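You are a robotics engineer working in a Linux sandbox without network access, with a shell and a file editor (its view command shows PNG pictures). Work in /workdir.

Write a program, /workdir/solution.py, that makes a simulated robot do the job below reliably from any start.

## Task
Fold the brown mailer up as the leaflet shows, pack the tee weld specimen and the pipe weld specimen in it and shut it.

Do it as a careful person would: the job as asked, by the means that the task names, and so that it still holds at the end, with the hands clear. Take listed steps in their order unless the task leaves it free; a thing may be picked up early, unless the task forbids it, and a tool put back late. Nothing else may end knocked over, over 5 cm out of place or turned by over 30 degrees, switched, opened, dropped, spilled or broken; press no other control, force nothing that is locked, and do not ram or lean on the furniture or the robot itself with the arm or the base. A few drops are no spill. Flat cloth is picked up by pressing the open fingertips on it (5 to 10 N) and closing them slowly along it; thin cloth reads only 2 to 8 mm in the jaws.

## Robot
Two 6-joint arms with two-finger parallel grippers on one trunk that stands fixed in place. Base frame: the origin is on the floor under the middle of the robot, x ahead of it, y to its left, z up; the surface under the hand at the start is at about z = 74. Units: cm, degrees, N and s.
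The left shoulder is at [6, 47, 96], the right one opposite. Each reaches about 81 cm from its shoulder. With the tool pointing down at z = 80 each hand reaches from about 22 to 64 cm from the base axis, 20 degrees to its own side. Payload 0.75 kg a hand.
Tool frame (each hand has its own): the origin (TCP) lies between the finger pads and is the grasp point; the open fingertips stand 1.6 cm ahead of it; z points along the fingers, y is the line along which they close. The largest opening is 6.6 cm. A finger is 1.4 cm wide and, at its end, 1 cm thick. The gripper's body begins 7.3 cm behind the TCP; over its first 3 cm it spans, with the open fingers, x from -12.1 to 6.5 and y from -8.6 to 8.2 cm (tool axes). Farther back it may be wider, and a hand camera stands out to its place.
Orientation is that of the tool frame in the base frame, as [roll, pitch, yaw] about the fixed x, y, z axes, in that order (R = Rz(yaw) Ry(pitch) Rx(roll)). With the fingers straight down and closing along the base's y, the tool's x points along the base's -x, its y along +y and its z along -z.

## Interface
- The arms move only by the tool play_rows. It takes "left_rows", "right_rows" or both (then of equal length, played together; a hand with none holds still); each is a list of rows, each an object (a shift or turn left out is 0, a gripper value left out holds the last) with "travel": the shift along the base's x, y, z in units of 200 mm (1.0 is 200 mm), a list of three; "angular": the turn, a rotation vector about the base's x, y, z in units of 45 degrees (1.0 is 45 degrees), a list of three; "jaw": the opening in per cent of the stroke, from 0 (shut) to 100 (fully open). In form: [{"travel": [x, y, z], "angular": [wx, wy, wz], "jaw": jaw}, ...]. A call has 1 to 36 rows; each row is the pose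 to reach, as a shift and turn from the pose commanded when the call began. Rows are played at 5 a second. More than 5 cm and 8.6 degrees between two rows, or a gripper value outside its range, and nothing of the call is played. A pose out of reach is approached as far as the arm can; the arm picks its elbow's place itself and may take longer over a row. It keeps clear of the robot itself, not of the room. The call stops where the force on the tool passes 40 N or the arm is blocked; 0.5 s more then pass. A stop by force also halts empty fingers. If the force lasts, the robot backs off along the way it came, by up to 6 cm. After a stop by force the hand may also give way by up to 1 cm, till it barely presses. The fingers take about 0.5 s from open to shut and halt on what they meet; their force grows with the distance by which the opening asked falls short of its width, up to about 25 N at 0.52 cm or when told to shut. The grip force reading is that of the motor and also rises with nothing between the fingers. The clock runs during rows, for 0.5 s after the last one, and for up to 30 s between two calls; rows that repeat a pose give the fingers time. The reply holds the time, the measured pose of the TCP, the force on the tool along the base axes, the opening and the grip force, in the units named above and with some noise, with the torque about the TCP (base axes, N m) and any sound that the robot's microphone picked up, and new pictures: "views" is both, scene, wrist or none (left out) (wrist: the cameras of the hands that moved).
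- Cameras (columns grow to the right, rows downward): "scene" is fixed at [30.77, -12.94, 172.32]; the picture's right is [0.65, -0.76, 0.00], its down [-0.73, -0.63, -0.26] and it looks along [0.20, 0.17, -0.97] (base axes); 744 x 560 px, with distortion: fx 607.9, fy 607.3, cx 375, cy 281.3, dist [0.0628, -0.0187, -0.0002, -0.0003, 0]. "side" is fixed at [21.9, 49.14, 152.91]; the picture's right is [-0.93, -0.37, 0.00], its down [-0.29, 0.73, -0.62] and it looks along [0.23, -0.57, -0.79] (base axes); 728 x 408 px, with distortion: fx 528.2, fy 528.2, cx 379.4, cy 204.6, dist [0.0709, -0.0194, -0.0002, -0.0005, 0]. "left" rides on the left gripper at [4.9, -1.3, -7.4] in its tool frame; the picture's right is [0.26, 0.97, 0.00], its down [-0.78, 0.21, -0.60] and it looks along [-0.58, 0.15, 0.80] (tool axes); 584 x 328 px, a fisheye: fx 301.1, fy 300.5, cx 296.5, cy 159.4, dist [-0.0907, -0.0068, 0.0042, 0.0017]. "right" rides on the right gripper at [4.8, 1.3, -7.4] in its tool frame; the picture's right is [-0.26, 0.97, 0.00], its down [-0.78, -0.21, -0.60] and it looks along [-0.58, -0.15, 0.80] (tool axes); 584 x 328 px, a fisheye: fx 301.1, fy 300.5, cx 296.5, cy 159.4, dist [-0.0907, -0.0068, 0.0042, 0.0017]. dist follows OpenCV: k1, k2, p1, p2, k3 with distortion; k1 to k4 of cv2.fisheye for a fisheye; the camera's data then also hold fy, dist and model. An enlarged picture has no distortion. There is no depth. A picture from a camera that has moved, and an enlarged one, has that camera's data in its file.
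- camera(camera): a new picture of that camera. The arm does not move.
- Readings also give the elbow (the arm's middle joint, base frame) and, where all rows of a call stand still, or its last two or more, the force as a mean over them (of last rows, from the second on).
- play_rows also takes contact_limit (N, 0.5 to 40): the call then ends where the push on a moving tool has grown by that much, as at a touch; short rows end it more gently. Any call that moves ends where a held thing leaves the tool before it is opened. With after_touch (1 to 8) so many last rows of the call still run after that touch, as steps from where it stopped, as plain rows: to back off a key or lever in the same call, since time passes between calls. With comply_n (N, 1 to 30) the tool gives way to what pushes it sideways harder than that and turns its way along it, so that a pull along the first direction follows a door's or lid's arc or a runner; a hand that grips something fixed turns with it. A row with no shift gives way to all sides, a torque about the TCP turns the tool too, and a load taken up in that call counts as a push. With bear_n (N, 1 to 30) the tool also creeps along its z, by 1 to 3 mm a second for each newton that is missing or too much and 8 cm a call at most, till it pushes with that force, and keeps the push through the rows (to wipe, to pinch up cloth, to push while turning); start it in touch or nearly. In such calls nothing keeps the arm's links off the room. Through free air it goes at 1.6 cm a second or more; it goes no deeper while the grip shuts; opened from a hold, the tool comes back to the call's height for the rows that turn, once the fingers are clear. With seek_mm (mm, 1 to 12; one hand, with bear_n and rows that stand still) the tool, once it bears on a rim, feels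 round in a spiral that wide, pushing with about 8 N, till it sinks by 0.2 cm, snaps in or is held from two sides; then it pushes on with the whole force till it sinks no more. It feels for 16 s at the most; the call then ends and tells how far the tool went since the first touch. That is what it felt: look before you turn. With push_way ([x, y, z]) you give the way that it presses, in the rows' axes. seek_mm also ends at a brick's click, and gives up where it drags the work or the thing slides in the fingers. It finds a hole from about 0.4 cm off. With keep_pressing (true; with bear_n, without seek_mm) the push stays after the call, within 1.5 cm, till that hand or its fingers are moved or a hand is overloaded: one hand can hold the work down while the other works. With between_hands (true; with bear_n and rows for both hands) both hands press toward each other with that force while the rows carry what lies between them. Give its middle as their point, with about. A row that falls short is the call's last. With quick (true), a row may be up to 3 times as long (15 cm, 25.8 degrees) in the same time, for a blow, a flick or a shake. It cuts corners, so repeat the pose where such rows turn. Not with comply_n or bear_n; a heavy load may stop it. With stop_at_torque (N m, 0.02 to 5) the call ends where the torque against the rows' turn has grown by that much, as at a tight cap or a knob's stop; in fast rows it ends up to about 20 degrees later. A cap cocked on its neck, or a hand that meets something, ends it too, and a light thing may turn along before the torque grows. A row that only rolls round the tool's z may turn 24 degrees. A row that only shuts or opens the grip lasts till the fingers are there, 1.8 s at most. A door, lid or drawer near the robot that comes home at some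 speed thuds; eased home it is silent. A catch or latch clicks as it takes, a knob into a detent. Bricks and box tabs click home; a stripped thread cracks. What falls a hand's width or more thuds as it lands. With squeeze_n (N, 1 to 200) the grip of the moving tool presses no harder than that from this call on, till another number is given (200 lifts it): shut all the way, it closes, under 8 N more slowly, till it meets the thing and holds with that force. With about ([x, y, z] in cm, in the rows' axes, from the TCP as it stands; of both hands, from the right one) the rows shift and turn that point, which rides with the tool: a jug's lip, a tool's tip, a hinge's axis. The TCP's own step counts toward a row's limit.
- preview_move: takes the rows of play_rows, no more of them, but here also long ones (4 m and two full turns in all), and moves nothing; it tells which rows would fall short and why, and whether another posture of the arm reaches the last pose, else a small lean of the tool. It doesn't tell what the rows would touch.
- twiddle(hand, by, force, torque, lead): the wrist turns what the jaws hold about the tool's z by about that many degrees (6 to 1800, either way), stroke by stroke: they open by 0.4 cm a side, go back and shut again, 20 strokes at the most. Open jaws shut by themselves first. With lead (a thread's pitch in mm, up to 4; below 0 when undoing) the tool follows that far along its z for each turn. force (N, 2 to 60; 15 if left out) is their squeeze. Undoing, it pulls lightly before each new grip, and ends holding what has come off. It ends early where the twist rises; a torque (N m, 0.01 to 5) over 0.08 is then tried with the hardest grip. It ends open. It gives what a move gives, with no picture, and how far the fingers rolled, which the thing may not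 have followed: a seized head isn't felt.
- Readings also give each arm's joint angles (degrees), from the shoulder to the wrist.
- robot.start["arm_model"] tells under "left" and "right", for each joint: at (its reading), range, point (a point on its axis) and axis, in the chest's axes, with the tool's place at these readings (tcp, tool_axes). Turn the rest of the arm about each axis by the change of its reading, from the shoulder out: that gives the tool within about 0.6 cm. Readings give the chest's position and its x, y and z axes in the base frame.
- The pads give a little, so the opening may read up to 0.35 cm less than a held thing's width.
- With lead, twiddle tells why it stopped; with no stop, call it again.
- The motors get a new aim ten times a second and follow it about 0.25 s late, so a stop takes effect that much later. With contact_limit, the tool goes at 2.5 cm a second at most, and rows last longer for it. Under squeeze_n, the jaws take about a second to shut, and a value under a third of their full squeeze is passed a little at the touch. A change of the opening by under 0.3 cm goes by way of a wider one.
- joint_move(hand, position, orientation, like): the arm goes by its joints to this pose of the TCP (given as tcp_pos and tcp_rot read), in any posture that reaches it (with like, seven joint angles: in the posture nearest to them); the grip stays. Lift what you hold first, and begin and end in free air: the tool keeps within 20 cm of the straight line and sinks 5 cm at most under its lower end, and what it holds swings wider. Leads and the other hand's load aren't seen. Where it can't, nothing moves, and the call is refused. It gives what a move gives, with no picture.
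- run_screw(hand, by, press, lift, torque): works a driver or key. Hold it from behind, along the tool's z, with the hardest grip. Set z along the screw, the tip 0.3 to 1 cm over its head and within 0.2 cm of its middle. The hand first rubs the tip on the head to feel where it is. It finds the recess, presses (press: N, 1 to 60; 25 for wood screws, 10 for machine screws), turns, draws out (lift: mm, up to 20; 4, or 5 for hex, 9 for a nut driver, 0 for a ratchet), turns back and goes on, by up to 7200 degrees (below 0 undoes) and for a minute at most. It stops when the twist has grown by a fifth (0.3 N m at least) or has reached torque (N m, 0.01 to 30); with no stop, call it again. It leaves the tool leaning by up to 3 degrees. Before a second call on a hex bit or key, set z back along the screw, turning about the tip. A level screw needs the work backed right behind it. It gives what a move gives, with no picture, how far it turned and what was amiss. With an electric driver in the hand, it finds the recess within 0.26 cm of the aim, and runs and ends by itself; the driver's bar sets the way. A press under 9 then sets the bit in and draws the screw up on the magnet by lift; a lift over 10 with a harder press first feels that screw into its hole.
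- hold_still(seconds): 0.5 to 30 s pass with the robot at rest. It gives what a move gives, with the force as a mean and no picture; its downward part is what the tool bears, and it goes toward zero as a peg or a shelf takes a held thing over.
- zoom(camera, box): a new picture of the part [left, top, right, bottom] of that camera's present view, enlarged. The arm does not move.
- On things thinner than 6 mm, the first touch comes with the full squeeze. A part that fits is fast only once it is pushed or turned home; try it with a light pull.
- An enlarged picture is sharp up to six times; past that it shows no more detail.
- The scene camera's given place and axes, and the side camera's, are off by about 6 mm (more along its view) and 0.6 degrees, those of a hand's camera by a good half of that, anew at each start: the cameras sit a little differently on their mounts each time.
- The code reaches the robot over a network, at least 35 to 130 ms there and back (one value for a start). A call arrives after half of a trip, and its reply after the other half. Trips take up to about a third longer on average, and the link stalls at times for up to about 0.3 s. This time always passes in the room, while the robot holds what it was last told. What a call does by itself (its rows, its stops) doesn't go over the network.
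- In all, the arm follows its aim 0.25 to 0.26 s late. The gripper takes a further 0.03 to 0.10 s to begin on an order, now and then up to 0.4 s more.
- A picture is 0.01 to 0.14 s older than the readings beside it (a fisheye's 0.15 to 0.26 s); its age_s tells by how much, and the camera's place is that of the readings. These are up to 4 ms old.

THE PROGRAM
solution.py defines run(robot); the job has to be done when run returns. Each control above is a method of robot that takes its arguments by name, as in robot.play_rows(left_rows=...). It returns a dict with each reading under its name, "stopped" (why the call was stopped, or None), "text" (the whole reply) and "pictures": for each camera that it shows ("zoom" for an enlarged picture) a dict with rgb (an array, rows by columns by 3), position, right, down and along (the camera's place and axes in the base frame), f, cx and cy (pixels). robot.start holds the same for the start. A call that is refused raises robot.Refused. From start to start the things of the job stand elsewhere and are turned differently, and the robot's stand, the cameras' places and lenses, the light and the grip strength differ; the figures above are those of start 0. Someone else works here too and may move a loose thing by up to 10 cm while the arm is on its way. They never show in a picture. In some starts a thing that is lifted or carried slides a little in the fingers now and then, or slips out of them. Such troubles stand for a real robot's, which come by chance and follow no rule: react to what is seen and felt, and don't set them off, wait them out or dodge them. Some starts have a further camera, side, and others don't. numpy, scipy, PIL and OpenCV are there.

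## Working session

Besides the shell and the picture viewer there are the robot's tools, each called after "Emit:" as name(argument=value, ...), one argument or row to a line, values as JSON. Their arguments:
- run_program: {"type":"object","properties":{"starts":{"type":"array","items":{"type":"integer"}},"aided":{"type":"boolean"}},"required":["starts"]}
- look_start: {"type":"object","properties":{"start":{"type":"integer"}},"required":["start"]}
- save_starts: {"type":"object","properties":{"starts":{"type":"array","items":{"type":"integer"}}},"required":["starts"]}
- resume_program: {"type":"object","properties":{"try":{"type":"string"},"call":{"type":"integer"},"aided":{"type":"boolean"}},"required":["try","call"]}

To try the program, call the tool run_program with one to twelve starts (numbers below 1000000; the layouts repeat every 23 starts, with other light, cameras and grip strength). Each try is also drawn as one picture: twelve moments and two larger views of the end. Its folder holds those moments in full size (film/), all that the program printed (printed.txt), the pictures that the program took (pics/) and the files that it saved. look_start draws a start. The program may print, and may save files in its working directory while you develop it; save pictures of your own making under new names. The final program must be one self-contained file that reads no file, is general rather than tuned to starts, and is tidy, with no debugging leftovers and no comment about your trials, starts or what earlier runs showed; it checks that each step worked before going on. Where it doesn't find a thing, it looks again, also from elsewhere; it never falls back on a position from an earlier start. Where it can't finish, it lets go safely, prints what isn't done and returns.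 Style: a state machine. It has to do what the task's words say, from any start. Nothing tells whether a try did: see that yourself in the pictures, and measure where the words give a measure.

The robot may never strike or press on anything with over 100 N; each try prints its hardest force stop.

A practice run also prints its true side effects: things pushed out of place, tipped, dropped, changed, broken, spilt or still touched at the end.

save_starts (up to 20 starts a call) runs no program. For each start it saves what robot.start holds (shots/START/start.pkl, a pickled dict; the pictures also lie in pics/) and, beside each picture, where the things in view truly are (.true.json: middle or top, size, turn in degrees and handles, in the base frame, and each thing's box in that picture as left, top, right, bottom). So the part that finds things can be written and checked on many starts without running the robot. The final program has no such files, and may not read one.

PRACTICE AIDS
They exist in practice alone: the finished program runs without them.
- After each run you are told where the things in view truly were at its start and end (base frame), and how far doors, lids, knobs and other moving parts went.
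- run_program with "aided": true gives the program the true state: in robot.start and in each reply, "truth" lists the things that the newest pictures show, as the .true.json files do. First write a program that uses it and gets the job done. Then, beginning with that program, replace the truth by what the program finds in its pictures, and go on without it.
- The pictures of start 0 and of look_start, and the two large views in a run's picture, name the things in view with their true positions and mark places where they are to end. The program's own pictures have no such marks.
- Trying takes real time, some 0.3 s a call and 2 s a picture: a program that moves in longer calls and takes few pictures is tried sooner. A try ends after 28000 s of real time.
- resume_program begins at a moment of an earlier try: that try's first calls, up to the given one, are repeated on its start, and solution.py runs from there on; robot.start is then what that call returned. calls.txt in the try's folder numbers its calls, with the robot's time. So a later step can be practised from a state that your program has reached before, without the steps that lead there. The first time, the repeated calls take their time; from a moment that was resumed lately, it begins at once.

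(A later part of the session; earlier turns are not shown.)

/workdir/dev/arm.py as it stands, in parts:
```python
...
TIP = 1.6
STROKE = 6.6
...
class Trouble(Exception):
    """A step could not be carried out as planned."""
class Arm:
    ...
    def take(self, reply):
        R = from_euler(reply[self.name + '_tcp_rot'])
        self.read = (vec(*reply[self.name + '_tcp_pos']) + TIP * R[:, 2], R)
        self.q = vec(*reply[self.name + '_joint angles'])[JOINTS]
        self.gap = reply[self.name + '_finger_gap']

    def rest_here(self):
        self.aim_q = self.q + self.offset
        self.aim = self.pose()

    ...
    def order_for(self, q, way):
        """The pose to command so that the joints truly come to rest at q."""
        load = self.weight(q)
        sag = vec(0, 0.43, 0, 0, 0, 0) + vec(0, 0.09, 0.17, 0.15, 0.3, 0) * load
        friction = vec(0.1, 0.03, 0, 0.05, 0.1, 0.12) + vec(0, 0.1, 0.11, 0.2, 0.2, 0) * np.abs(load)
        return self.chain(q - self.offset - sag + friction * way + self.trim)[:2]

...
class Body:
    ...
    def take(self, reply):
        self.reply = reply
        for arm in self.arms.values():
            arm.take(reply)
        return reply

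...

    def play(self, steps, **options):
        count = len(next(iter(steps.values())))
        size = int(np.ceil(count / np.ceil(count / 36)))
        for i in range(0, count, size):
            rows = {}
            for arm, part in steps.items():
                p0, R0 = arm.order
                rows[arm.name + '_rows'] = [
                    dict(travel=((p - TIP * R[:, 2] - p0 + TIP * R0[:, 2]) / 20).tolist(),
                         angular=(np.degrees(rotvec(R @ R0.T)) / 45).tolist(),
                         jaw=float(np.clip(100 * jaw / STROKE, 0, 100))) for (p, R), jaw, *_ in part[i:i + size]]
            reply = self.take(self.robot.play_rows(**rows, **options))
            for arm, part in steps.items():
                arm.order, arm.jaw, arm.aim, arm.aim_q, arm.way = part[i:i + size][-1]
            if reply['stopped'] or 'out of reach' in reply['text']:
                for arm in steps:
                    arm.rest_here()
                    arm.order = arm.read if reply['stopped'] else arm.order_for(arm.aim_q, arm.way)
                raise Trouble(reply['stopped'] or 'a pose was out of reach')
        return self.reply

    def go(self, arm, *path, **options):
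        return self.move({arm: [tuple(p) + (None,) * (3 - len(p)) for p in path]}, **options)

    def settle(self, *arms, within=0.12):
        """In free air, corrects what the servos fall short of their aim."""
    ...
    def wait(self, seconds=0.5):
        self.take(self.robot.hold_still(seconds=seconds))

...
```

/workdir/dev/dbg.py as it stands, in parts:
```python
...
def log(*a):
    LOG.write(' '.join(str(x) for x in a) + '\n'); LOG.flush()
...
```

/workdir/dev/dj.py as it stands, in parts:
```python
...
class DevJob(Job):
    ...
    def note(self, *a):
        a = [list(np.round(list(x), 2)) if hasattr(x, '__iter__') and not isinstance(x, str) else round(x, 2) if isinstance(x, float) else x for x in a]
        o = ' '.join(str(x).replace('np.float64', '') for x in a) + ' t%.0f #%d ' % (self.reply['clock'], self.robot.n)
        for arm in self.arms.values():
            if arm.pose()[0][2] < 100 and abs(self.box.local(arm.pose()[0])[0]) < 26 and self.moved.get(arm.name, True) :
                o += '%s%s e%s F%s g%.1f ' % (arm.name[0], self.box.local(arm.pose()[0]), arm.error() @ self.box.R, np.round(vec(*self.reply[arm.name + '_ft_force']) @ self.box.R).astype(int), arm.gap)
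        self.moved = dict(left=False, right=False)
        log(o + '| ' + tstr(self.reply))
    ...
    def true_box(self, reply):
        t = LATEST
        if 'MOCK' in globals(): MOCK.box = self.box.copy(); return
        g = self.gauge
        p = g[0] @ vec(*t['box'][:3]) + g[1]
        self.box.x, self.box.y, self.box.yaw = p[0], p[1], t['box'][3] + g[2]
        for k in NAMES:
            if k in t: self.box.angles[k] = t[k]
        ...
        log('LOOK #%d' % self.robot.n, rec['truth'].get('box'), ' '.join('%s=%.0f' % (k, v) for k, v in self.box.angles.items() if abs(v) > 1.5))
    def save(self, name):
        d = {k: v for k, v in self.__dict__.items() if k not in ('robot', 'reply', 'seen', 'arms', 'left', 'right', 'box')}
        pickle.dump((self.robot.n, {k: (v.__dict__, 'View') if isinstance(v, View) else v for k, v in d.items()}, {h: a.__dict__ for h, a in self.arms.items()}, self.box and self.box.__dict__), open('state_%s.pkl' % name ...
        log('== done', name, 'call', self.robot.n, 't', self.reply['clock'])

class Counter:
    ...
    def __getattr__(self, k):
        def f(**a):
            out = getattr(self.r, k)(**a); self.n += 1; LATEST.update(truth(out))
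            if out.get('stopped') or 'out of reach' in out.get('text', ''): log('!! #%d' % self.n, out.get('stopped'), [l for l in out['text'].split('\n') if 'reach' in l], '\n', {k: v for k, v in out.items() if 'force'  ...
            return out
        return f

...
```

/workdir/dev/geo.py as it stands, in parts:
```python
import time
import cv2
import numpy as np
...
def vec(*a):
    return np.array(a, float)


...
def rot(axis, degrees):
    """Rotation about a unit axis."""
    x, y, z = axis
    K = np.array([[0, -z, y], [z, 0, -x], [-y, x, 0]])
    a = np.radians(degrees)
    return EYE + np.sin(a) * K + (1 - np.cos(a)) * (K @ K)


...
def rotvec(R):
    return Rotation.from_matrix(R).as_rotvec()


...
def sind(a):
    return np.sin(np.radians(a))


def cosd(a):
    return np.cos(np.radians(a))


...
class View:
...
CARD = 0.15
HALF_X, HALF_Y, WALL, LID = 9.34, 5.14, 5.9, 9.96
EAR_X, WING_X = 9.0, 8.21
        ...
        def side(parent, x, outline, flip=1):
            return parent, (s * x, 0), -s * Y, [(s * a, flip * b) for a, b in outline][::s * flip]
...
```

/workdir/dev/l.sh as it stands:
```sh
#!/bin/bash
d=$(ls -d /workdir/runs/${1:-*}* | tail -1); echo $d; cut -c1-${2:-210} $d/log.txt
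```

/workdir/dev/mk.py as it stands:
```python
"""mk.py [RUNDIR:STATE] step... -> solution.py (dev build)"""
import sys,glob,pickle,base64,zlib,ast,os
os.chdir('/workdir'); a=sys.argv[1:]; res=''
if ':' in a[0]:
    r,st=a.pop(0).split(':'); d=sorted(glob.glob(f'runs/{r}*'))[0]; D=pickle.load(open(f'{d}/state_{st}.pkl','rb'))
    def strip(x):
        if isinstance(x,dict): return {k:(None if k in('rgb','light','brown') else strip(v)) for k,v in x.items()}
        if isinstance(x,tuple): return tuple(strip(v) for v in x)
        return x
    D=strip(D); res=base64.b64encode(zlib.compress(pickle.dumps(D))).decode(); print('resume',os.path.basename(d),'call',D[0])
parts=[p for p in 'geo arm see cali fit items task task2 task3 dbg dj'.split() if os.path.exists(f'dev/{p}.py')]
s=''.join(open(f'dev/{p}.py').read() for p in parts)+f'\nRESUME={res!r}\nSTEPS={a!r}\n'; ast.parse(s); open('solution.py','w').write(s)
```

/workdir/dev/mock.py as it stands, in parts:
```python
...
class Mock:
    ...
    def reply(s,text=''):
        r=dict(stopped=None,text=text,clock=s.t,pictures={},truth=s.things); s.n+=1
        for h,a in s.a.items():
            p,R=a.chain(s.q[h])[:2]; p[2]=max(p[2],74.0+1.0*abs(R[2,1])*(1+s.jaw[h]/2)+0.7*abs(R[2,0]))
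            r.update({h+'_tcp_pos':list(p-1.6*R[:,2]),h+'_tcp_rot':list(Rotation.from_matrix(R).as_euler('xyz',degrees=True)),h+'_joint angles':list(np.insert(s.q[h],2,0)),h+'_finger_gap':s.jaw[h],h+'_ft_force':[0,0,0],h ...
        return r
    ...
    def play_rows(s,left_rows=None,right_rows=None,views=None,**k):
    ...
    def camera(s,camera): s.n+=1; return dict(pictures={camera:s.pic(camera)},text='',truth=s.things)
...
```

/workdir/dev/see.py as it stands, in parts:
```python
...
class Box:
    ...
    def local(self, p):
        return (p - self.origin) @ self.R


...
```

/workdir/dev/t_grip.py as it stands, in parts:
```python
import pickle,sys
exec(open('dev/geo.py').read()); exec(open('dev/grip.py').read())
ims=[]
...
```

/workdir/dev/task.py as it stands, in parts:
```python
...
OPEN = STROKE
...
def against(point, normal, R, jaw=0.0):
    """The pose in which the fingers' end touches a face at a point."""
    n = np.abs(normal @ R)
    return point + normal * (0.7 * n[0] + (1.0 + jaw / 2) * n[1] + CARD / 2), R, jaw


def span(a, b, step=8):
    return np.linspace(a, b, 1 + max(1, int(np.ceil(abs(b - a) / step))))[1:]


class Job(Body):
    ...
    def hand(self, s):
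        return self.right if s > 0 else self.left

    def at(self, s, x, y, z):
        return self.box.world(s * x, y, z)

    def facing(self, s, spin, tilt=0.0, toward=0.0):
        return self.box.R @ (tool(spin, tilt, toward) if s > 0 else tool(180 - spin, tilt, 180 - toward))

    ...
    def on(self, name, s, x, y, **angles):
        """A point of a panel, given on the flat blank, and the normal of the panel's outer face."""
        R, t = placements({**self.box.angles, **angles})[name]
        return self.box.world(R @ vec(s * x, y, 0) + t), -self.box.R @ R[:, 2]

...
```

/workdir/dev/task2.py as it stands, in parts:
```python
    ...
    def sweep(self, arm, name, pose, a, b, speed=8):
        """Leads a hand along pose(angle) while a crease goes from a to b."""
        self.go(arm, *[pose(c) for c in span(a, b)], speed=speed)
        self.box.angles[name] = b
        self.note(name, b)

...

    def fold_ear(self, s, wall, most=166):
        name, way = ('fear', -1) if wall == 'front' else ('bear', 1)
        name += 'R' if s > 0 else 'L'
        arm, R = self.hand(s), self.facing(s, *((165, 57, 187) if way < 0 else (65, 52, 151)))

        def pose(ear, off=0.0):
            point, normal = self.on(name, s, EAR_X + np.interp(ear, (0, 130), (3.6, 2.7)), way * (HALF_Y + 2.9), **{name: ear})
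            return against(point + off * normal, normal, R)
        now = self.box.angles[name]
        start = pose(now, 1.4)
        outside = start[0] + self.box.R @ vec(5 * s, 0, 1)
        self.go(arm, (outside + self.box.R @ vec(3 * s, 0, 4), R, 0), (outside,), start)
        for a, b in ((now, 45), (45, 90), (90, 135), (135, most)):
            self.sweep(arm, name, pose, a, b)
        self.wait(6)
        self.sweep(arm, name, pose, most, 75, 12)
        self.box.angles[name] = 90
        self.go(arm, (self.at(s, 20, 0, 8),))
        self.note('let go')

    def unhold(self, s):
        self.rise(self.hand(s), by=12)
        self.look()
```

```bash
cd /workdir && python3 - <<'E'
s=open('dev/task2.py').read()
i=s.index('    def fold_ear'); j=s.index('    def unhold')
s=s[:i]+s[j:]
open('dev/task2.py','w').write(s)
open('dev/task3.py','w').write('''
    def leaning(self, lean, R):
        """Tool axes turned so that the fingers point toward the lid by lean."""
        return rot(self.box.R @ X, lean) @ R

    def wall_grip(self, s, x, lean, jaw=0.0, height=2.2):
        point = self.on('front', s, x, -HALF_Y - 2.2, front=90 - min(lean, 5))[0] + (height - 2.2) * Z
        return point, self.leaning(lean, self.facing(s, 0, 15, 180)), jaw

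    def hold_wall(self, s, x):
        """Grips the front wall from above, at x toward the hand's own side."""
        arm = self.hand(s)
        self.go(arm, self.wall_grip(s, x, 25, 4, 14), self.wall_grip(s, x, 17, 4, 7.5))
        self.settle(arm)
        self.go(arm, self.wall_grip(s, x, 9, 4, 4.5), self.wall_grip(s, x, 4, 2), self.wall_grip(s, x, 4, 0.6), speed=6)
        self.go(arm, self.wall_grip(s, x, 4), speed=2, hold=3)
        self.box.angles['front'] = 86
        self.note('wall held')

    def leave_wall(self, s, x):
        self.go(self.hand(s), self.wall_grip(s, x, 4, 2.5), self.wall_grip(s, x, 10, 4, 4.5), self.wall_grip(s, x, 17, 4, 7.5),
                self.wall_grip(s, x, 25, 4, 14), speed=10)
        self.note('wall left')

    def fold_ear(self, s, wall, most=128):
        name, way = ('fear', -1) if wall == 'front' else ('bear', 1)
        name += 'R' if s > 0 else 'L'
        arm = self.hand(s)

        def pose(ear, off=0.0):
            toward = np.interp(ear, (0, 90), (180, 168) if way < 0 else (188, 162))
            R = self.facing(s, 150, np.interp(ear, (0, 90), (56, 60)), toward)
            point, normal = self.on(name, s, EAR_X + np.interp(ear, (0, 90), (3.6, 3.3)), way * (HALF_Y + 3.0), **{name: ear})
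            return against(point + off * normal, normal, R)
        now = self.box.angles[name]
        start = pose(now, 1.4)
        outside = start[0] + self.box.R @ vec(5 * s, 0, 1)
        self.go(arm, (outside + self.box.R @ vec(3 * s, 0, 4), start[1], 0), (outside,), start)
        for a, b in ((now, 45), (45, 90), (90, most)):
            self.sweep(arm, name, pose, a, b)
        self.wait(6)
        self.sweep(arm, name, pose, most, 60, 12)
        self.box.angles[name] = 70
        self.go(arm, (self.at(s, 20, 0, 8),))
        self.note('let go')

    def roll_side(self, s):
        arm, holder = self.hand(s), self.hand(-s)
        outer, top, inner = (n + ('R' if s > 0 else 'L') for n in ('outer', 'top', 'inner'))

        def under(angle):
            tilt = np.interp(angle, (20, 90), (55, 24))
            R = self.facing(s, np.interp(tilt, (24, 35, 45, 55), (265, 220, 175, 160)), tilt, 180)
            point, normal = self.on(inner, s, 20.1, -2, **{outer: angle, top: 0, inner: 0})
            return against(point + 1.5 * sind(max(35 - angle, 0)) * normal, normal, R)

        def over(angle):
            tilt = np.interp(angle, (0, 90, 165), (24, 14, 0))
            R = self.leaning(np.interp(angle, (0, 60), (0, 8)), self.facing(s, np.interp(angle, (0, 30), (265, 270)), tilt, 180))
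            point, normal = self.on(inner, s, 20.1, -2, **{outer: 90, top: angle / 2, inner: angle / 2})
            n = np.abs(normal @ R)
            finger = point + normal * (0.7 * n[0] + 0.5 * n[1] + CARD / 2)
            out = R[:, 1] * np.sign(R[:, 1] @ self.box.R @ X * s)
            room = HALF_X + np.interp(angle, (75, 115), (1.6, 0.15)) - s * self.box.local(finger)[0]
            jaw = np.clip(room / cosd(tilt) - 0.5, 0, OPEN * min(angle / 50, 1))
            return finger + out * (0.5 + jaw / 2), R, jaw
        start = under(14)
        self.go(arm, (start[0] + self.box.R @ vec(6 * s, 0, 5), start[1], 0), (start[0] + self.box.R @ vec(4 * s, 0, 0.3),))
        grip = holder.aim[0]
        self.go(holder, (grip + 5 * Z,), speed=8)
        self.note('lifted')
        self.go(arm, start, speed=8)
        self.go(holder, (grip + 1 * Z,), (grip - 0.2 * Z, self.leaning(-3, holder.aim[1])), speed=6)
        self.note('lowered')
        for a, b in ((14, 35), (35, 60), (60, 90)):
            self.sweep(arm, outer, under, a, b)
        self.box.angles.update({'fear' + outer[-1]: 90, 'bear' + outer[-1]: 90})
        for a, b in ((0, 45), (45, 90), (90, 120), (120, 150), (150, 180)):
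            self.go(arm, *[over(c) for c in span(a, b)], speed=6)
            self.box.angles.update({top: b / 2, inner: b / 2})
            self.note('roll', b)
        self.go(arm, (None, None, 0), speed=2, hold=3)
        self.note('pinched', self.reply['text'][-200:])
        self.go(arm, (None, None, 2.5), (arm.aim[0] + 8 * R_UP(arm),), speed=8)
        self.note('let go')
'''.replace("8 * R_UP(arm)","-8 * arm.aim[1][:, 2]").replace("+ -8","- 8"))
s=open('dev/dj.py').read()
s=s.replace("    def save(self, name):","""    def peek(self):
        if 'MOCK' in globals(): return
        self.true_box(self.robot.camera(camera='scene')); log('PEEK', LATEST['box'], ' '.join('%s=%.0f' % (k, v) for k, v in self.box.angles.items() if abs(v) > 1.5))
    def setang(self, **k): self.box.angles.update(k)
    def save(self, name):""")
open('dev/dj.py','w').write(s)
E
python3 dev/mk.py 033:set_back "rise(job.left,by=12)" look "hold_wall(-1,-2.6)" "fold_ear(1,'back')" "fold_ear(1,'front')" "leave_wall(-1,-2.6)" look "hold_wall(1,-2.6)" "fold_ear(-1,'back')" "fold_ear(-1,'front')" "leave_wall(1,-2.6)" look "hold_wall(1,5.5)" "roll_side(-1)" "leave_wall(1,5.5)" look && python3 dev/mock.py 14 && tail -3 w/mock/log.txt | cut -c1-200
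```

```text
resume 033_start14 call 168
calls 246 pictures 12 time 157

hold_wall(-1,-2.6): l.root/front -0.1#178(0.4); l.tip/front -0.1#178(0.4); 
fold_ear(1,'back'): l.tip/front -0.0#179(0.1); l.root/front -0.0#179(0.1); r.bulky/wingR 0.6#182(1.0); 
fold_ear(1,'front'): l.tip/front -0.0#186(0.1); l.root/front -0.0#186(0.1); 
hold_wall(1,-2.6): r.root/front -0.0#202(0.4); r.tip/front -0.0#202(0.4); 
fold_ear(-1,'back'): r.root/front -0.0#203(0.1); r.tip/front -0.0#203(0.1); 
fold_ear(-1,'front'): r.root/front -0.0#210(0.1); r.tip/front -0.0#210(0.1); 
hold_wall(1,5.5): r.root/front -0.0#226(0.4); r.tip/front -0.0#226(0.4); 
roll_side(-1): r.tip/front -0.2#230(0.3); r.root/front -0.2#230(1.0); l.tip/innerL -0.5#232(0.4); l.rail/r.fish 1.4#238(0.2); l.root/outerL -0.3#239(0.4); l.root/topL -0.4#239(0.4); l.root/fearL -0.0#239(0.4); l.root/innerL -0.4#239(0.4); l.tip/outerL -0.3#239(0.4); l.tip/fearL -0.0#239(0.4); 
leave_wall(1,5.5): l.rail/r.fish 1.9#241(0.4); 
== done leave_wall_1_5.5 call 241 t 150.8
LOOK #246 (36.5, -0.2, 74.1, -88.0, 0) front=86 back=88 fearR=70 bearR=70 wingR=3 fearL=90 bearL=90 outerL=90 topL=90 innerL=90
== done look call 246 t 157.0
```

Emit:
resume_program(
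  try="033_start14",
  call=168,
  aided=true,
)

```text
start 14: the program ran to its end; ended at 495 s after 80 calls; force stops 0; side effects: none; picture: runs/034_start14/film.png
truly, at the start (base frame, cm): brown mailer middle [36.5, -0.2, 74.1], turned -88.0 degrees; tee weld specimen middle [54.1, -17.2, 74.8], turned -37.0 degrees; brown mailer inside top [36.9, -0.1, 74.3], turned -88.0 degrees; pipe weld specimen middle [53.1, 17.1, 74.8], turned 166.0 degrees; brown mailer left outer wall middle [36.0, 12.1, 74.1], turned to -0.0 degrees (shut 90.0, open 0.0); brown mailer left wall top middle [35.9, 15.4, 74.1], turned to -0.0 degrees (shut 90.0, open 0.0); brown mailer left back ear middle [44.0, 11.4, 74.1], turned to 0.0 degrees (shut 90.0, open 0.0); brown mailer left inner wall middle [35.8, 18.6, 74.1], turned to -0.0 degrees (shut 90.0, open 0.0); brown mailer left front ear middle [28.1, 10.8, 74.1], turned to -0.0 degrees (shut 90.0, open 0.0); brown mailer left lid wing middle [52.2, 10.8, 74.1], turned to 0.0 degrees (shut 90.0, open 0.0); brown mailer back wall middle [44.6, 0.2, 74.1], turned to -0.0 degrees (shut 90.0, open 0.0); brown mailer front wall middle [28.5, -0.5, 74.1], turned to -0.0 degrees (shut 90.0, open 0.0); brown mailer right front ear middle [29.0, -11.7, 74.1], turned to -0.0 degrees (shut 90.0, open 0.0); brown mailer right wall top middle [37.1, -15.7, 74.1], turned to -0.0 degrees (shut 90.0, open 0.0); brown mailer right inner wall middle [37.3, -18.9, 74.1], turned to -0.0 degrees (shut 90.0, open 0.0); brown mailer lid middle [52.6, 0.5, 74.1], turned to -0.0 degrees (shut 90.0, open 0.0)
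truly, at the end (base frame, cm): brown mailer middle [37.3, 0.5, 74.1], turned -90.0 degrees; tee weld specimen middle [54.1, -17.2, 74.8], turned -37.0 degrees; brown mailer inside top [37.7, 0.5, 74.3], turned -90.0 degrees; pipe weld specimen middle [53.1, 17.1, 74.8], turned 166.0 degrees; brown mailer left inner wall middle [37.4, 18.8, 76.5], turned to -0.6 degrees (shut 90.0, open 0.0); brown mailer right lid wing middle [44.4, -9.9, 84.9], turned to 2.8 degrees (shut 90.0, open 0.0); brown mailer left lid wing middle [44.6, 10.8, 84.9], turned to 0.4 degrees (shut 90.0, open 0.0); brown mailer left wall top middle [37.4, 16.0, 75.1], turned to 20.1 degrees (shut 90.0, open 0.0); brown mailer right inner wall middle [37.2, -18.3, 74.2], turned to -0.1 degrees (shut 90.0, open 0.0); brown mailer left front ear middle [34.1, 10.1, 77.1], turned to 73.0 degrees (shut 90.0, open 0.0); brown mailer right front ear middle [34.0, -9.1, 77.1], turned to 74.4 degrees (shut 90.0, open 0.0); brown mailer right wall top middle [37.2, -15.1, 74.2], turned to 0.1 degrees (shut 90.0, open 0.0); brown mailer left outer wall middle [37.4, 12.7, 74.5], turned to 7.4 degrees (shut 90.0, open 0.0); brown mailer right back ear middle [41.1, -9.8, 77.3], turned to 55.0 degrees (shut 90.0, open 0.0); brown mailer left back ear middle [41.0, 10.2, 77.3], turned to 69.1 degrees (shut 90.0, open 0.0); brown mailer right outer wall middle [37.2, -11.8, 74.2], turned to 0.5 degrees (shut 90.0, open 0.0)
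truly, parts that move: brown mailer left outer wall turns from 90 (shut) to 0 (open) degrees: -0 at the start, -0.1 to 26.7 on the way, 7.4 at the end; brown mailer left wall top turns from 90 (shut) to 0 (open) degrees: -0 at the start, -0.9 to 47.6 on the way, 20.1 at the end; brown mailer left back ear turns from 90 (shut) to 0 (open) degrees: 0 at the start, -22.3 to 119.5 on the way, 69.1 at the end; brown mailer left inner wall turns from 90 (shut) to 0 (open) degrees: -0 at the start, -0.6 to 11.9 on the way, -0.6 at the end; brown mailer left front ear turns from 90 (shut) to 0 (open) degrees: -0 at the start, -0.9 to 125.3 on the way, 73 at the end; brown mailer left lid wing turns from 90 (shut) to 0 (open) degrees: 0 at the start, 0 to 0.5 on the way, 0.4 at the end; brown mailer back wall turns from 90 (shut) to 0 (open) degrees: -0 at the start, -0 to 146 on the way, 78.4 at the end; brown mailer front wall turns from 90 (shut) to 0 (open) degrees: -0 at the start, -0 to 89 on the way, 85.2 at the end
```

```bash
cd /workdir && dev/l.sh
```

```text
/workdir/runs/034_start14
== done rise_job.left_by=12 call 169 t 317.7
LOOK #174 (36.4, 0.3, 74.1, -90.0, 0) front=88 back=88 bearR=-9 wingR=3 bearL=-9
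== done look call 174 t 324.6
wall held t336 #178 l[ 2.75 -5.37  2.22] e[ 0.15 -0.08 -0.07] F[-10  -7   3] g0.2 r[21.68 -4.84 19.17] e[-0.12 -0.04  0.17] F[-2  4 -1] g6.6 | (36.3, 0.3, 74.2, -90.0, 0) front=86 back=85 bearR=-9 wingR=3 bearL
== done hold_wall_-1_-2.6 call 178 t 336.4
bearR 45 t342 #180 r[12.39  3.96  3.16] e[0.29 0.5  0.01] F[ -2   9 -10] g0.0 | (36.2, 0.1, 74.2, -90.0, 0) front=86 back=94 bearR=31 wingR=3 bearL=-9
bearR 90 t343 #181 r[10.13  2.59  3.26] e[0.38 0.64 0.06] F[ -4   8 -10] g0.0 | (36.2, 0.2, 74.2, -90.0, 1) front=86 back=93 bearR=86 wingR=3 bearL=-9
bearR 128 t345 #182 r[8.8  3.47 3.14] e[ 1.3   1.23 -0.05] F[12 -5  8] g0.0 | (36.6, 0.9, 74.1, -87.0, 0) front=86 back=93 bearR=96 wingR=3 bearL=-9
bearR 60 t354 #184 r[11.52  2.71  3.15] e[ 0.01 -0.06 -0.02] F[ 3 -7  6] g0.0 | (36.8, 0.6, 74.2, -89.0, 0) front=86 back=89 bearR=61 wingR=3 bearL=-9
let go t356 #185 r[19.76  0.2   8.11] e[-0.24  0.2   0.11] F[-3  6 -8] g0.0 | (36.7, 0.6, 74.2, -89.0, 0) front=86 back=86 bearR=55 wingR=3 bearL=-9
== done fold_ear_1_'back' call 185 t 355.5
fearR 45 t360 #187 r[12.15 -4.    3.18] e[ 0.06 -0.42 -0.02] F[ 6 -6  7] g0.0 | (36.7, 0.5, 74.2, -89.0, 0) front=86 back=86 fearR=33 bearR=55 wingR=3 bearL=-9
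fearR 90 t362 #188 r[ 9.84 -2.29  3.2 ] e[ 0.13 -0.24 -0.11] F[ 6 -7  6] g0.0 | (36.7, 0.5, 74.1, -89.0, 0) front=86 back=86 fearR=84 bearR=55 wingR=3 bearL=-9
fearR 128 t363 #189 r[ 8.   -2.23  3.11] e[ 0.31 -0.04 -0.19] F[ 8 -5  5] g0.0 | (36.7, 0.5, 74.1, -89.0, 0) front=86 back=86 fearR=128 bearR=55 wingR=3 bearL=-9
fearR 60 t372 #191 r[11.   -2.65  3.47] e[-0.28  0.09  0.21] F[ -5   6 -10] g0.0 | (36.7, 0.5, 74.1, -89.0, 0) front=86 back=86 fearR=74 bearR=55 wingR=3 bearL=-9
let go t374 #192 r[19.83  0.27  8.19] e[-0.17  0.27  0.19] F[-4  6 -8] g0.0 | (36.7, 0.5, 74.1, -89.0, 0) front=86 back=86 fearR=74 bearR=55 wingR=3 bearL=-9
== done fold_ear_1_'front' call 192 t 373.6
wall left t376 #193 l[ 2.62 -5.35 14.03] e[ 0.02 -0.02 -0.05] F[11  5 -4] g3.9 | (36.7, 0.5, 74.1, -89.0, 0) front=85 back=86 fearR=74 bearR=55 wingR=3
== done leave_wall_-1_-2.6 call 193 t 376.2
LOOK #198 (36.7, 0.5, 74.1, -89.0, 0) front=85 back=86 fearR=74 bearR=55 wingR=3 bearL=-9
== done look call 198 t 383.2
wall held t397 #204 l[-21.85  -4.33  19.14] e[0.03 0.09 0.14] F[ 4  4 -1] g6.6 r[-2.39 -5.24  2.21] e[ 0.21  0.06 -0.07] F[ 9 -5  1] g0.3 | (36.7, 0.5, 74.2, -89.0, 0) front=86 back=85 fearR=74 bearR=55 bearL=-
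== done hold_wall_1_-2.6 call 204 t 397.3
bearL 45 t402 #206 l[-12.41   4.06   3.18] e[-0.3   0.45 -0.04] F[ 1  9 -9] g0.0 | (36.6, 0.6, 74.2, -89.0, 0) front=86 back=90 fearR=74 bearR=55 bearL=33
bearL 90 t404 #207 l[-10.02   2.55   3.3 ] e[-0.26  0.47 -0.03] F[ 1  6 -8] g0.0 | (36.7, 0.6, 74.2, -89.0, 0) front=87 back=90 fearR=74 bearR=55 bearL=84
bearL 128 t406 #208 l[-7.92  2.71  3.19] e[-0.43  0.34 -0.11] F[-7 -5  6] g0.0 | (36.8, 0.4, 74.2, -90.0, 0) front=86 back=91 fearR=74 bearR=55 bearL=118
bearL 60 t415 #210 l[-11.45   2.85   3.22] e[ 0.07 -0.05 -0.05] F[-3 -6  4] g0.0 | (36.8, 0.4, 74.1, -90.0, 0) front=86 back=86 fearR=74 bearR=55 bearL=69
let go t416 #211 l[-19.92   0.21   8.01] e[0.08 0.21 0.01] F[ 3  6 -8] g0.0 | (36.8, 0.4, 74.1, -90.0, 0) front=86 back=86 fearR=74 bearR=55 bearL=69
== done fold_ear_-1_'back' call 211 t 416.3
fearL 45 t420 #213 l[-12.16  -3.9    3.09] e[-0.07 -0.33 -0.12] F[-5 -6  6] g0.0 | (37.0, 0.3, 74.2, -91.0, 0) front=86 back=85 fearR=74 bearR=55 fearL=29 bearL=69
fearL 90 t422 #214 l[-9.98 -2.04  3.1 ] e[-0.28  0.02 -0.22] F[-5 -4  8] g0.0 | (37.1, 0.3, 74.1, -91.0, 0) front=86 back=85 fearR=74 bearR=55 fearL=75 bearL=69
fearL 128 t424 #215 l[-8.02 -2.1   3.13] e[-0.33  0.09 -0.17] F[-7 -5  5] g0.0 | (37.1, 0.3, 74.1, -91.0, 0) front=86 back=85 fearR=74 bearR=55 fearL=124 bearL=69
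fearL 60 t433 #217 l[-11.09  -2.68   3.23] e[ 0.18  0.06 -0.03] F[  3   5 -10] g0.0 | (37.1, 0.3, 74.1, -90.0, 0) front=86 back=85 fearR=74 bearR=55 fearL=73 bearL=69
let go t434 #218 l[-19.92   0.16   8.05] e[0.08 0.16 0.05] F[ 3  6 -8] g0.0 | (37.1, 0.3, 74.1, -90.0, 0) front=86 back=85 fearR=74 bearR=55 fearL=73 bearL=69
== done fold_ear_-1_'front' call 218 t 434.4
wall left t437 #219 r[-2.46 -5.32 13.79] e[ 0.14  0.01 -0.29] F[-12   4  -3] g4.0 | (37.1, 0.3, 74.1, -90.0, 0) front=85 back=85 fearR=74 wingR=3 fearL=73 bearL=69
== done leave_wall_1_-2.6 call 219 t 437.0
LOOK #224 (37.1, 0.3, 74.1, -90.0, 0) front=85 back=85 fearR=74 bearR=55 wingR=3 fearL=73 bearL=69
== done look call 224 t 444.1
wall held t455 #228 l[-22.14  -5.25  19.07] e[-0.03  0.03  0.07] F[ 3  5 -2] g6.6 r[ 5.43 -5.31  2.28] e[-0.07 -0.02 -0.01] F[ 5 -5  2] g0.3 | (37.1, 0.3, 74.2, -90.0, 0) front=86 back=85 fearR=74 bearR=55 wing
== done hold_wall_1_5.5 call 228 t 455.2
lifted t460 #230 l[-24.11  -2.18   1.49] e[ 0.05 -0.18 -0.  ] F[-1 -5  5] g0.0 r[ 5.49 -5.41  7.02] e[-0.01 -0.11 -0.27] F[ 1  1 -8] g0.3 | (36.5, 0.2, 76.7, -91.0, 25) front=61 back=80 fearR=74 bearR=55 wingR=
lowered t463 #232 l[-20.19  -2.1    1.12] e[-0.03 -0.1  -0.08] F[-2 -4  5] g0.0 r[ 5.4  -5.28  2.29] e[-0.1   0.01  0.21] F[10 -7  6] g0.3 | (37.1, 0.3, 74.2, -91.0, 0) front=89 back=78 fearR=74 bearR=55 fearL=
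outerL 35 t464 #233 l[-18.92  -1.98   5.18] e[-0.23  0.02 -0.32] F[ -1  -1 -10] g0.0 | (37.2, 0.5, 74.2, -90.0, 1) front=88 back=78 fearR=74 bearR=55 fearL=74 bearL=69 outerL=20 topL=14 innerL=12
outerL 60 t468 #234 l[-16.06  -1.74   8.6 ] e[-0.33  0.26 -0.22] F[ 0  2 -8] g0.0 | (37.2, 0.6, 74.3, -90.0, 1) front=88 back=78 fearR=74 bearR=55 fearL=77 bearL=69 outerL=27 topL=48 innerL=12
outerL 90 t471 #235 l[-10.4   -1.86  10.76] e[-0.01  0.14 -0.09] F[-7 -7  1] g0.0 | (37.2, 0.5, 74.2, -90.0, 0) front=89 back=78 fearR=74 bearR=55 fearL=73 bearL=69 outerL=7 topL=20
roll 45 t473 #236 l[-8.87 -1.83  8.92] e[ 0.02  0.08 -0.03] F[-7 -6  1] g4.3 | (37.2, 0.5, 74.2, -90.0, 0) front=89 back=78 fearR=74 bearR=55 fearL=73 bearL=69 outerL=7 topL=20
roll 90 t476 #237 l[-7.74 -1.82  5.98] e[0.03 0.08 0.01] F[-9 -6  2] g5.4 | (37.2, 0.5, 74.2, -90.0, 0) front=89 back=78 fearR=74 bearR=55 fearL=73 bearL=69 outerL=7 topL=20
roll 120 t477 #238 l[-7.46 -1.8   4.18] e[-0.02  0.15 -0.06] F[-9 -7  3] g4.2 | (37.2, 0.5, 74.2, -90.0, 0) front=89 back=78 fearR=74 bearR=55 fearL=86 bearL=69 outerL=7 topL=20
roll 150 t478 #239 l[-8.04 -1.86  2.62] e[ 0.01  0.13 -0.07] F[-9 -6  2] g2.8 | (37.2, 0.5, 74.2, -90.0, 0) front=89 back=78 fearR=74 bearR=55 fearL=86 bearL=69 outerL=7 topL=20
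roll 180 t480 #240 l[-8.83 -1.92  2.07] e[0.22 0.08 0.3 ] F[ 9  6 -3] g0.9 | (37.2, 0.5, 74.2, -90.0, 0) front=89 back=78 fearR=74 bearR=55 fearL=90 bearL=69 outerL=7 topL=20
pinched ]
right_elbow: [18.58, -29.02, 117.42]
left joints allow a turn about the tool's z of: [50.0, -290.0]
chest position: [0.0, 0.01, 95.99]
chest axes: [[1.0, 0.0, 0.0], [0.0, 1.0, 0.0], [0.0, 0.0, 1.0]] t482 #241 l[-9.08 -1.84  1.95] e[-0.03  0.16  0.18] F[ 7  7 -1] g0.2 | (37.3, 0.5, 74.2, -90.0, 0) front=89 back=78 fearR=74 bearR=55 fearL=90 bea
let go t485 #242 l[-8.92 -3.03  9.64] e[ 0.13  0.08 -0.05] F[ 1  1 -6] g2.5 | (37.3, 0.5, 74.1, -90.0, 0) front=89 back=78 fearR=74 bearR=55 fearL=73 bearL=69 outerL=7 topL=20
== done roll_side_-1 call 242 t 484.9
wall left t487 #243 r[ 5.32 -5.47 14.05] e[-0.18 -0.13 -0.03] F[-9  5 -4] g4.0 | (37.3, 0.5, 74.1, -90.0, 0) front=85 back=78 fearR=74 wingR=3 fearL=73 bearL=69 outerL=7 topL=20
== done leave_wall_1_5.5 call 243 t 487.3
LOOK #248 (37.3, 0.5, 74.1, -90.0, 0) front=85 back=78 fearR=74 bearR=55 wingR=3 fearL=73 bearL=69 outerL=7 topL=20
== done look call 248 t 494.3
```

```bash
cd /workdir
python3 - <<'E'
s=open('dev/task3.py').read()
a=s.index("        start = under(14)"); b=s.index("        self.box.angles.update({'fear' + outer")
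s=s[:a]+'''        start = under(14)
        self.go(arm, (start[0] + self.box.R @ vec(6 * s, 0, 5), start[1], 0), (start[0] + self.box.R @ vec(4 * s, 0, 0.3),))
        self.go(holder, *[self.wall_grip(-s, 5.5, 10, roll=a) for a in (5, 10)], speed=8)
        self.note('lifted')
        self.go(arm, start, speed=8)
        self.go(holder, *[self.wall_grip(-s, 5.5, 12, roll=a) for a in (5, 0)], speed=6)
        self.note('lowered')
        for a, b in ((14, 35), (35, 60), (60, 75), (75, 90)):
            self.sweep(arm, outer, under, a, b)
        self.go(holder, self.wall_grip(-s, 5.5, 0), speed=6)
        self.note('upright')
'''+s[b:]
s=s.replace("self.on(inner, s, 20.1, -2, **{outer: angle,","self.on(inner, s, np.interp(angle, (35, 90), (20.1, 19.1)), -2, **{outer: angle,")
s=s.replace("self.on(inner, s, 20.1, -2, **{outer: 90,","self.on(inner, s, np.interp(angle, (0, 120), (19.1, 19.8)), -2, **{outer: 90,")
a=s.index("    def wall_grip"); b=s.index("    def hold_wall")
s=s[:a]+'''    def wall_grip(self, s, x, lean, jaw=0.0, height=2.2, roll=0.0):
        """Fingers astride the front wall; roll tips the mailer about the floor's edge on this hand's side."""
        point = self.on('front', s, x, -HALF_Y - 2.2, front=90 - (min(lean, 5) if jaw else lean))[0] + (height - 2.2) * Z
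        edge, turn = self.at(s, HALF_X, 0, 0), rot(self.box.R @ Y, s * roll)
        return edge + turn @ (point - edge), turn @ self.leaning(lean, self.facing(s, 0, 15, 180)), jaw

'''+s[b:]
s=s.replace("self.note('pinched', self.reply['text'][-200:])","self.note('pinched')")
open('dev/task3.py','w').write(s)
s=open('dev/dj.py').read()
s=s.replace("            return out\n        return f","            for l in out.get('text', '').split('\\n'):\n                if any(w in l.lower() for w in ('sound', 'click', 'thud', 'heard', 'microphone')): log('   sound #%d' % self.n, l[:150], [k for k in out if 'sound' in k])\n            return out\n        return f")
open('dev/dj.py','w').write(s)
E
python3 dev/mk.py 034:leave_wall_1_-2.6 look "hold_wall(1,5.5)" "roll_side(-1)" "leave_wall(1,5.5)" && python3 dev/mock.py 14 && tail -3 w/mock/log.txt | cut -c1-200; grep lifted w/mock/log.txt
```

```text
resume 034_start14 call 219
calls 245 pictures 3 time 46

hold_wall(1,5.5): r.root/front -0.0#228(0.4); r.tip/front -0.0#228(0.4); 
roll_side(-1): r.q5/ 14.5#230(1.0); r.root/fearR 0.5#230(1.0); r.tip/front -0.6#232(1.0); l.tip/innerL -0.5#234(0.4); r.root/front -0.6#237(0.2); l.rail/r.fish 1.5#242(0.5); l.root/outerL -0.3#243(0.4); l.root/topL -0.4#243(0.4); l.root/fearL -0.0#243(0.4); l.root/innerL -0.4#243(0.4); l.tip/outerL -0.3#243(0.4); l.tip/fearL -0.0#243(0.4); 
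leave_wall(1,5.5): l.rail/r.fish 1.9#245(0.8); 
== done roll_side_-1 call 244 t 43.800000000000004
wall left t46 #245 r[ 5.5  -5.33 14.08] e[-0. -0.  0.] F[0 0 0] g4.0 | (36.5, -0.2, 74.1, -88.0, 0) 
== done leave_wall_1_5.5 call 245 t 46.1
lifted t20 #230 l[-24.16  -2.     1.49] e[-0. -0.  0.] F[0 0 0] g0.0 r[ 5.95 -5.52  2.89] e[-0.  0.  0.] F[0 0 0] g0.0 | (36.5, -0.2, 74.1, -88.0, 0) 
```

Emit:
resume_program(
  try="034_start14",
  call=219,
  aided=true,
)

```text
start 14: the program ran to its end; ended at 486 s after 25 calls; force stops 0; side effects: lab box front is still touched; lab box left side is still touched; lab box left inner is still touched; picture: runs/035_start14/film.png
truly, at the start (base frame, cm): brown mailer middle [36.5, -0.2, 74.1], turned -88.0 degrees; tee weld specimen middle [54.1, -17.2, 74.8], turned -37.0 degrees; brown mailer inside top [36.9, -0.1, 74.3], turned -88.0 degrees; pipe weld specimen middle [53.1, 17.1, 74.8], turned 166.0 degrees; brown mailer left outer wall middle [36.0, 12.1, 74.1], turned to -0.0 degrees (shut 90.0, open 0.0); brown mailer left wall top middle [35.9, 15.4, 74.1], turned to -0.0 degrees (shut 90.0, open 0.0); brown mailer left back ear middle [44.0, 11.4, 74.1], turned to 0.0 degrees (shut 90.0, open 0.0); brown mailer left inner wall middle [35.8, 18.6, 74.1], turned to -0.0 degrees (shut 90.0, open 0.0); brown mailer left front ear middle [28.1, 10.8, 74.1], turned to -0.0 degrees (shut 90.0, open 0.0); brown mailer left lid wing middle [52.2, 10.8, 74.1], turned to 0.0 degrees (shut 90.0, open 0.0); brown mailer back wall middle [44.6, 0.2, 74.1], turned to -0.0 degrees (shut 90.0, open 0.0); brown mailer front wall middle [28.5, -0.5, 74.1], turned to -0.0 degrees (shut 90.0,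 open 0.0); brown mailer right front ear middle [29.0, -11.7, 74.1], turned to -0.0 degrees (shut 90.0, open 0.0); brown mailer right wall top middle [37.1, -15.7, 74.1], turned to -0.0 degrees (shut 90.0, open 0.0); brown mailer right inner wall middle [37.3, -18.9, 74.1], turned to -0.0 degrees (shut 90.0, open 0.0); brown mailer lid middle [52.6, 0.5, 74.1], turned to -0.0 degrees (shut 90.0, open 0.0)
truly, at the end (base frame, cm): brown mailer middle [37.2, 0.3, 74.1], turned -90.0 degrees; tee weld specimen middle [54.1, -17.2, 74.8], turned -37.0 degrees; brown mailer inside top [37.6, 0.3, 74.3], turned -90.0 degrees; pipe weld specimen middle [53.1, 17.1, 74.8], turned 166.0 degrees; brown mailer left inner wall middle [37.2, 7.5, 78.0], turned to 85.5 degrees (shut 90.0, open 0.0); brown mailer left wall top middle [37.2, 9.4, 80.2], turned to 60.8 degrees (shut 90.0, open 0.0); brown mailer left front ear middle [34.3, 9.3, 77.0], turned to 89.4 degrees (shut 90.0, open 0.0); brown mailer left outer wall middle [37.2, 9.7, 77.1], turned to 89.1 degrees (shut 90.0, open 0.0); brown mailer right front ear middle [34.3, -9.3, 77.0], turned to 75.0 degrees (shut 90.0, open 0.0); brown mailer left back ear middle [40.9, 9.3, 77.4], turned to 91.2 degrees (shut 90.0, open 0.0); brown mailer front wall middle [32.1, 0.3, 77.1], turned to 89.9 degrees (shut 90.0, open 0.0); brown mailer right outer wall middle [37.2, -12.0, 74.2], turned to 0.9 degrees (shut 90.0, open 0.0); brown mailer right back ear middle [41.3, -10.0, 77.3], turned to 55.1 degrees (shut 90.0, open 0.0); brown mailer left lid wing middle [45.0, 10.7, 84.8], turned to 0.4 degrees (shut 90.0, open 0.0); brown mailer back wall middle [43.1, 0.3, 77.0], turned to 76.0 degrees (shut 90.0, open 0.0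); brown mailer right wall top middle [37.2, -15.3, 74.2], turned to 0.3 degrees (shut 90.0, open 0.0)
truly, parts that move: brown mailer left outer wall turns from 90 (shut) to 0 (open) degrees: -0 at the start, -0.1 to 90.4 on the way, 89.1 at the end; brown mailer left wall top turns from 90 (shut) to 0 (open) degrees: -0 at the start, -0.9 to 70 on the way, 60.8 at the end; brown mailer left back ear turns from 90 (shut) to 0 (open) degrees: 0 at the start, -8.7 to 120.1 on the way, 91.2 at the end; brown mailer left inner wall turns from 90 (shut) to 0 (open) degrees: -0 at the start, -0 to 86.5 on the way, 85.5 at the end; brown mailer left front ear turns from 90 (shut) to 0 (open) degrees: -0 at the start, -0.9 to 125.6 on the way, 89.4 at the end; brown mailer left lid wing turns from 90 (shut) to 0 (open) degrees: 0 at the start, 0 to 0.5 on the way, 0.4 at the end; brown mailer back wall turns from 90 (shut) to 0 (open) degrees: -0 at the start, -0 to 93.8 on the way, 76 at the end; brown mailer front wall turns from 90 (shut) to 0 (open) degrees: -0 at the start, -0 to 89.9 on the way, 89.9 at the end
```

```bash
cd /workdir && dev/l.sh "" 260 | sed 's/fearR=7. bearR=55//; s/wingR=3//'
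```

```text
/workdir/runs/035_start14
LOOK #224 (37.2, 0.3, 74.1, -90.0, 0) front=86 back=86   fearL=73 bearL=70
== done look call 224 t 445.2
wall held t460 #231 l[-22.2   -5.31  19.06] e[-0.08  0.07  0.06] F[ 2  4 -1] g6.6 r[ 5.61 -5.35  2.38] e[ 0.11 -0.06  0.09] F[ 7 -5  4] g0.3 | (37.2, 0.3, 74.2, -90.0, 0) front=86 back=84   fearL=73 bearL=70
== done hold_wall_1_5.5 call 231 t 460.0
lifted t464 #233 l[-24.25  -2.14   1.41] e[-0.09 -0.14 -0.08] F[-2 -5  5] g0.0 r[ 5.87 -5.52  2.98] e[-0.08  0.    0.09] F[-9  7 -4] g0.3 | (37.2, 0.4, 75.7, -90.0, 10) front=80 back=84   outerR=10
lowered t467 #235 l[-20.13  -2.19   1.13] e[ 0.03 -0.19 -0.06] F[-2 -4  5] g0.0 r[ 5.55 -5.63  2.3 ] e[ 0.05 -0.03  0.06] F[10 -5  4] g0.3 | (37.3, 0.3, 74.2, -91.0, 0) front=78 back=84  fearL=73 bearL=70 outerL=9 topL=4 innerL=4
outerL 35 t469 #236 l[-18.71  -1.97   5.39] e[-0.02  0.03 -0.11] F[-1  2 -7] g0.0 | (37.3, 0.3, 74.2, -91.0, 0) front=78 back=83  fearL=73 bearL=70 outerL=27 topL=8 innerL=7
outerL 60 t472 #237 l[-15.76  -1.78   8.29] e[-0.26  0.22 -0.14] F[-2  0 -7] g0.0 | (37.3, 0.4, 74.2, -91.0, 0) front=78 back=77  fearL=77 bearL=76 outerL=51 topL=8 innerL=7
outerL 75 t474 #238 l[-13.37  -1.71   9.44] e[-0.22  0.29 -0.02] F[-6 -7  2] g0.0 | (37.2, 0.4, 74.2, -91.0, 1) front=79 back=75  fearL=83 bearL=82 outerL=67 topL=7 innerL=6
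outerL 90 t477 #239 l[-10.6   -1.55   9.91] e[-0.22  0.45  0.06] F[-7 -6  1] g0.0 | (37.2, 0.4, 74.2, -91.0, 1) front=79 back=75  fearL=88 bearL=87 outerL=84 topL=7 innerL=6
upright t478 #240 r[ 5.62 -5.19  2.38] e[ 0.12 -0.05  0.09] F[ 9 -7  4] g0.3 | (37.2, 0.4, 74.2, -90.0, 0) front=90 back=75  fearL=89 bearL=88 outerL=84 topL=6 innerL=5
roll 45 t480 #241 l[-9.2  -1.56  8.75] e[-0.05  0.36  0.24] F[-8 -6  4] g3.7 | (37.2, 0.3, 74.2, -90.0, 0) front=90 back=75  fearL=90 bearL=90 outerL=90 topL=27 innerL=14
roll 90 t482 #242 l[-8.03 -1.54  6.21] e[-0.02  0.36  0.18] F[-9 -6  4] g5.0 | (37.2, 0.3, 74.1, -90.0, 0) front=90 back=76  fearL=90 bearL=92 outerL=90 topL=61 innerL=26
roll 120 t484 #243 l[-7.53 -1.62  4.62] e[0.03 0.33 0.21] F[-10  -5   5] g4.0 | (37.2, 0.3, 74.1, -90.0, 0) front=90 back=76  fearL=89 bearL=93 outerL=89 topL=70 innerL=49
!! #244 stopped in row 4 (left hand): the held thing left the tool; the commanded pose is now the measured one [] 
 {'left_ft_force': [6.9, -11.0, -1.7], 'left_torque': [0.27, 0.13, -0.01], 'left_gripper_force': 3.6, 'left_joint angles': [53.9, 36.1, 0.0, 90.8, -8.4, 48.6, -120.9], 'right_ft_force': [-2.2, -1.1, 0.5], 'right_torque': [0.15, -0.19, 0.03], 'right_gripper_for
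^^^^^^^^^^^^^^^^^^^^^
  File "<string>", line 1, in <module>
  File "solution.py", line 1044, in roll_side
    self.go(arm, *[over(c) for c in span(a, b)], speed=6)
    ~~~~~~~^^^^^^^^^^^^^^^^^^^^^^^^^^^^^^^^^^^^^^^^^^^^^^
  File "solution.py", line 438, in go
    return self.move({arm: [tuple(p) + (None,) * (3 - len(p)) for p in path]}, **options)
           ~~~~~~~~~^^^^^^^^^^^^^^^^^^^^^^^^^^^^^^^^^^^^^^^^^^^^^^^^^^^^^^^^^^^^^^^^^^^^^
  File "solution.py", line 404, in move
    return self.play(steps, **options)
           ~~~~~~~~~^^^^^^^^^^^^^^^^^^
  File "solution.py", line 1092, in play
    return super().play(steps, **k)
           ~~~~~~~~~~~~^^^^^^^^^^^^
  File "solution.py", line 434, in play
    raise Trouble(reply['stopped'] or 'a pose was out of reach')
<run_path>.Trouble: stopped in row 4 (left hand): the held thing left the tool; the commanded pose is now the measured one
```

```bash
cd /workdir && python3 - <<'E'
s=open('dev/arm.py').read()
a=s.index("    def play(self, steps"); b=s.index("    def go(self")
s=s[:a]+'''    def play(self, steps, carrying=False, **options):
        """Plays the steps. Card that slides in the fingers stops a call; that matters only when carrying."""
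        count, done, slips = len(next(iter(steps.values()))), 0, 0
        while done < count:
            size = int(np.ceil((count - done) / np.ceil((count - done) / 36)))
            rows = {}
            for arm, part in steps.items():
                p0, R0 = arm.order
                rows[arm.name + '_rows'] = [
                    dict(travel=((p - TIP * R[:, 2] - p0 + TIP * R0[:, 2]) / 20).tolist(),
                         angular=(np.degrees(rotvec(R @ R0.T)) / 45).tolist(),
                         jaw=float(np.clip(100 * jaw / STROKE, 0, 100))) for (p, R), jaw, *_ in part[done:done + size]]
            reply = self.take(self.robot.play_rows(**rows, **options))
            stopped = reply['stopped']
            row = re.search(r'row (\\d+)', stopped or '')
            done += min(int(row.group(1)), size) if row else size
            for arm, part in steps.items():
                arm.order, arm.jaw, arm.aim, arm.aim_q, arm.way = part[done - 1]
            if stopped or 'out of reach' in reply['text']:
                for arm in steps:
                    arm.rest_here()
                    arm.order = arm.read if stopped else arm.order_for(arm.aim_q, arm.way)
                slips += 1
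                if carrying or slips > 4 or 'left the tool' not in (stopped or ''):
                    raise Trouble(stopped or 'a pose was out of reach')
                done -= 1
        return self.reply

'''+s[b:]
open('dev/arm.py','w').write(s)
s=open('dev/geo.py').read()
s=s.replace("import time\n","import re\n")
open('dev/geo.py','w').write(s)
E
grep -n "time\." dev/{geo,arm,see,cali,task,task2,task3,dj}.py; python3 dev/mk.py 035:hold_wall_1_5.5 "roll_side(-1)" "leave_wall(1,5.5)" look && python3 dev/mock.py 14 >/dev/null && tail -1 w/mock/log.txt | cut -c1-200; tail -3 runs/035*/calls.txt | cut -c1-300
```

```text
resume 035_start14 call 231
== done look call 253 t 36.300000000000004
242 482.0 s play_rows
243 483.9 s play_rows
244 485.5 s play_rows
```

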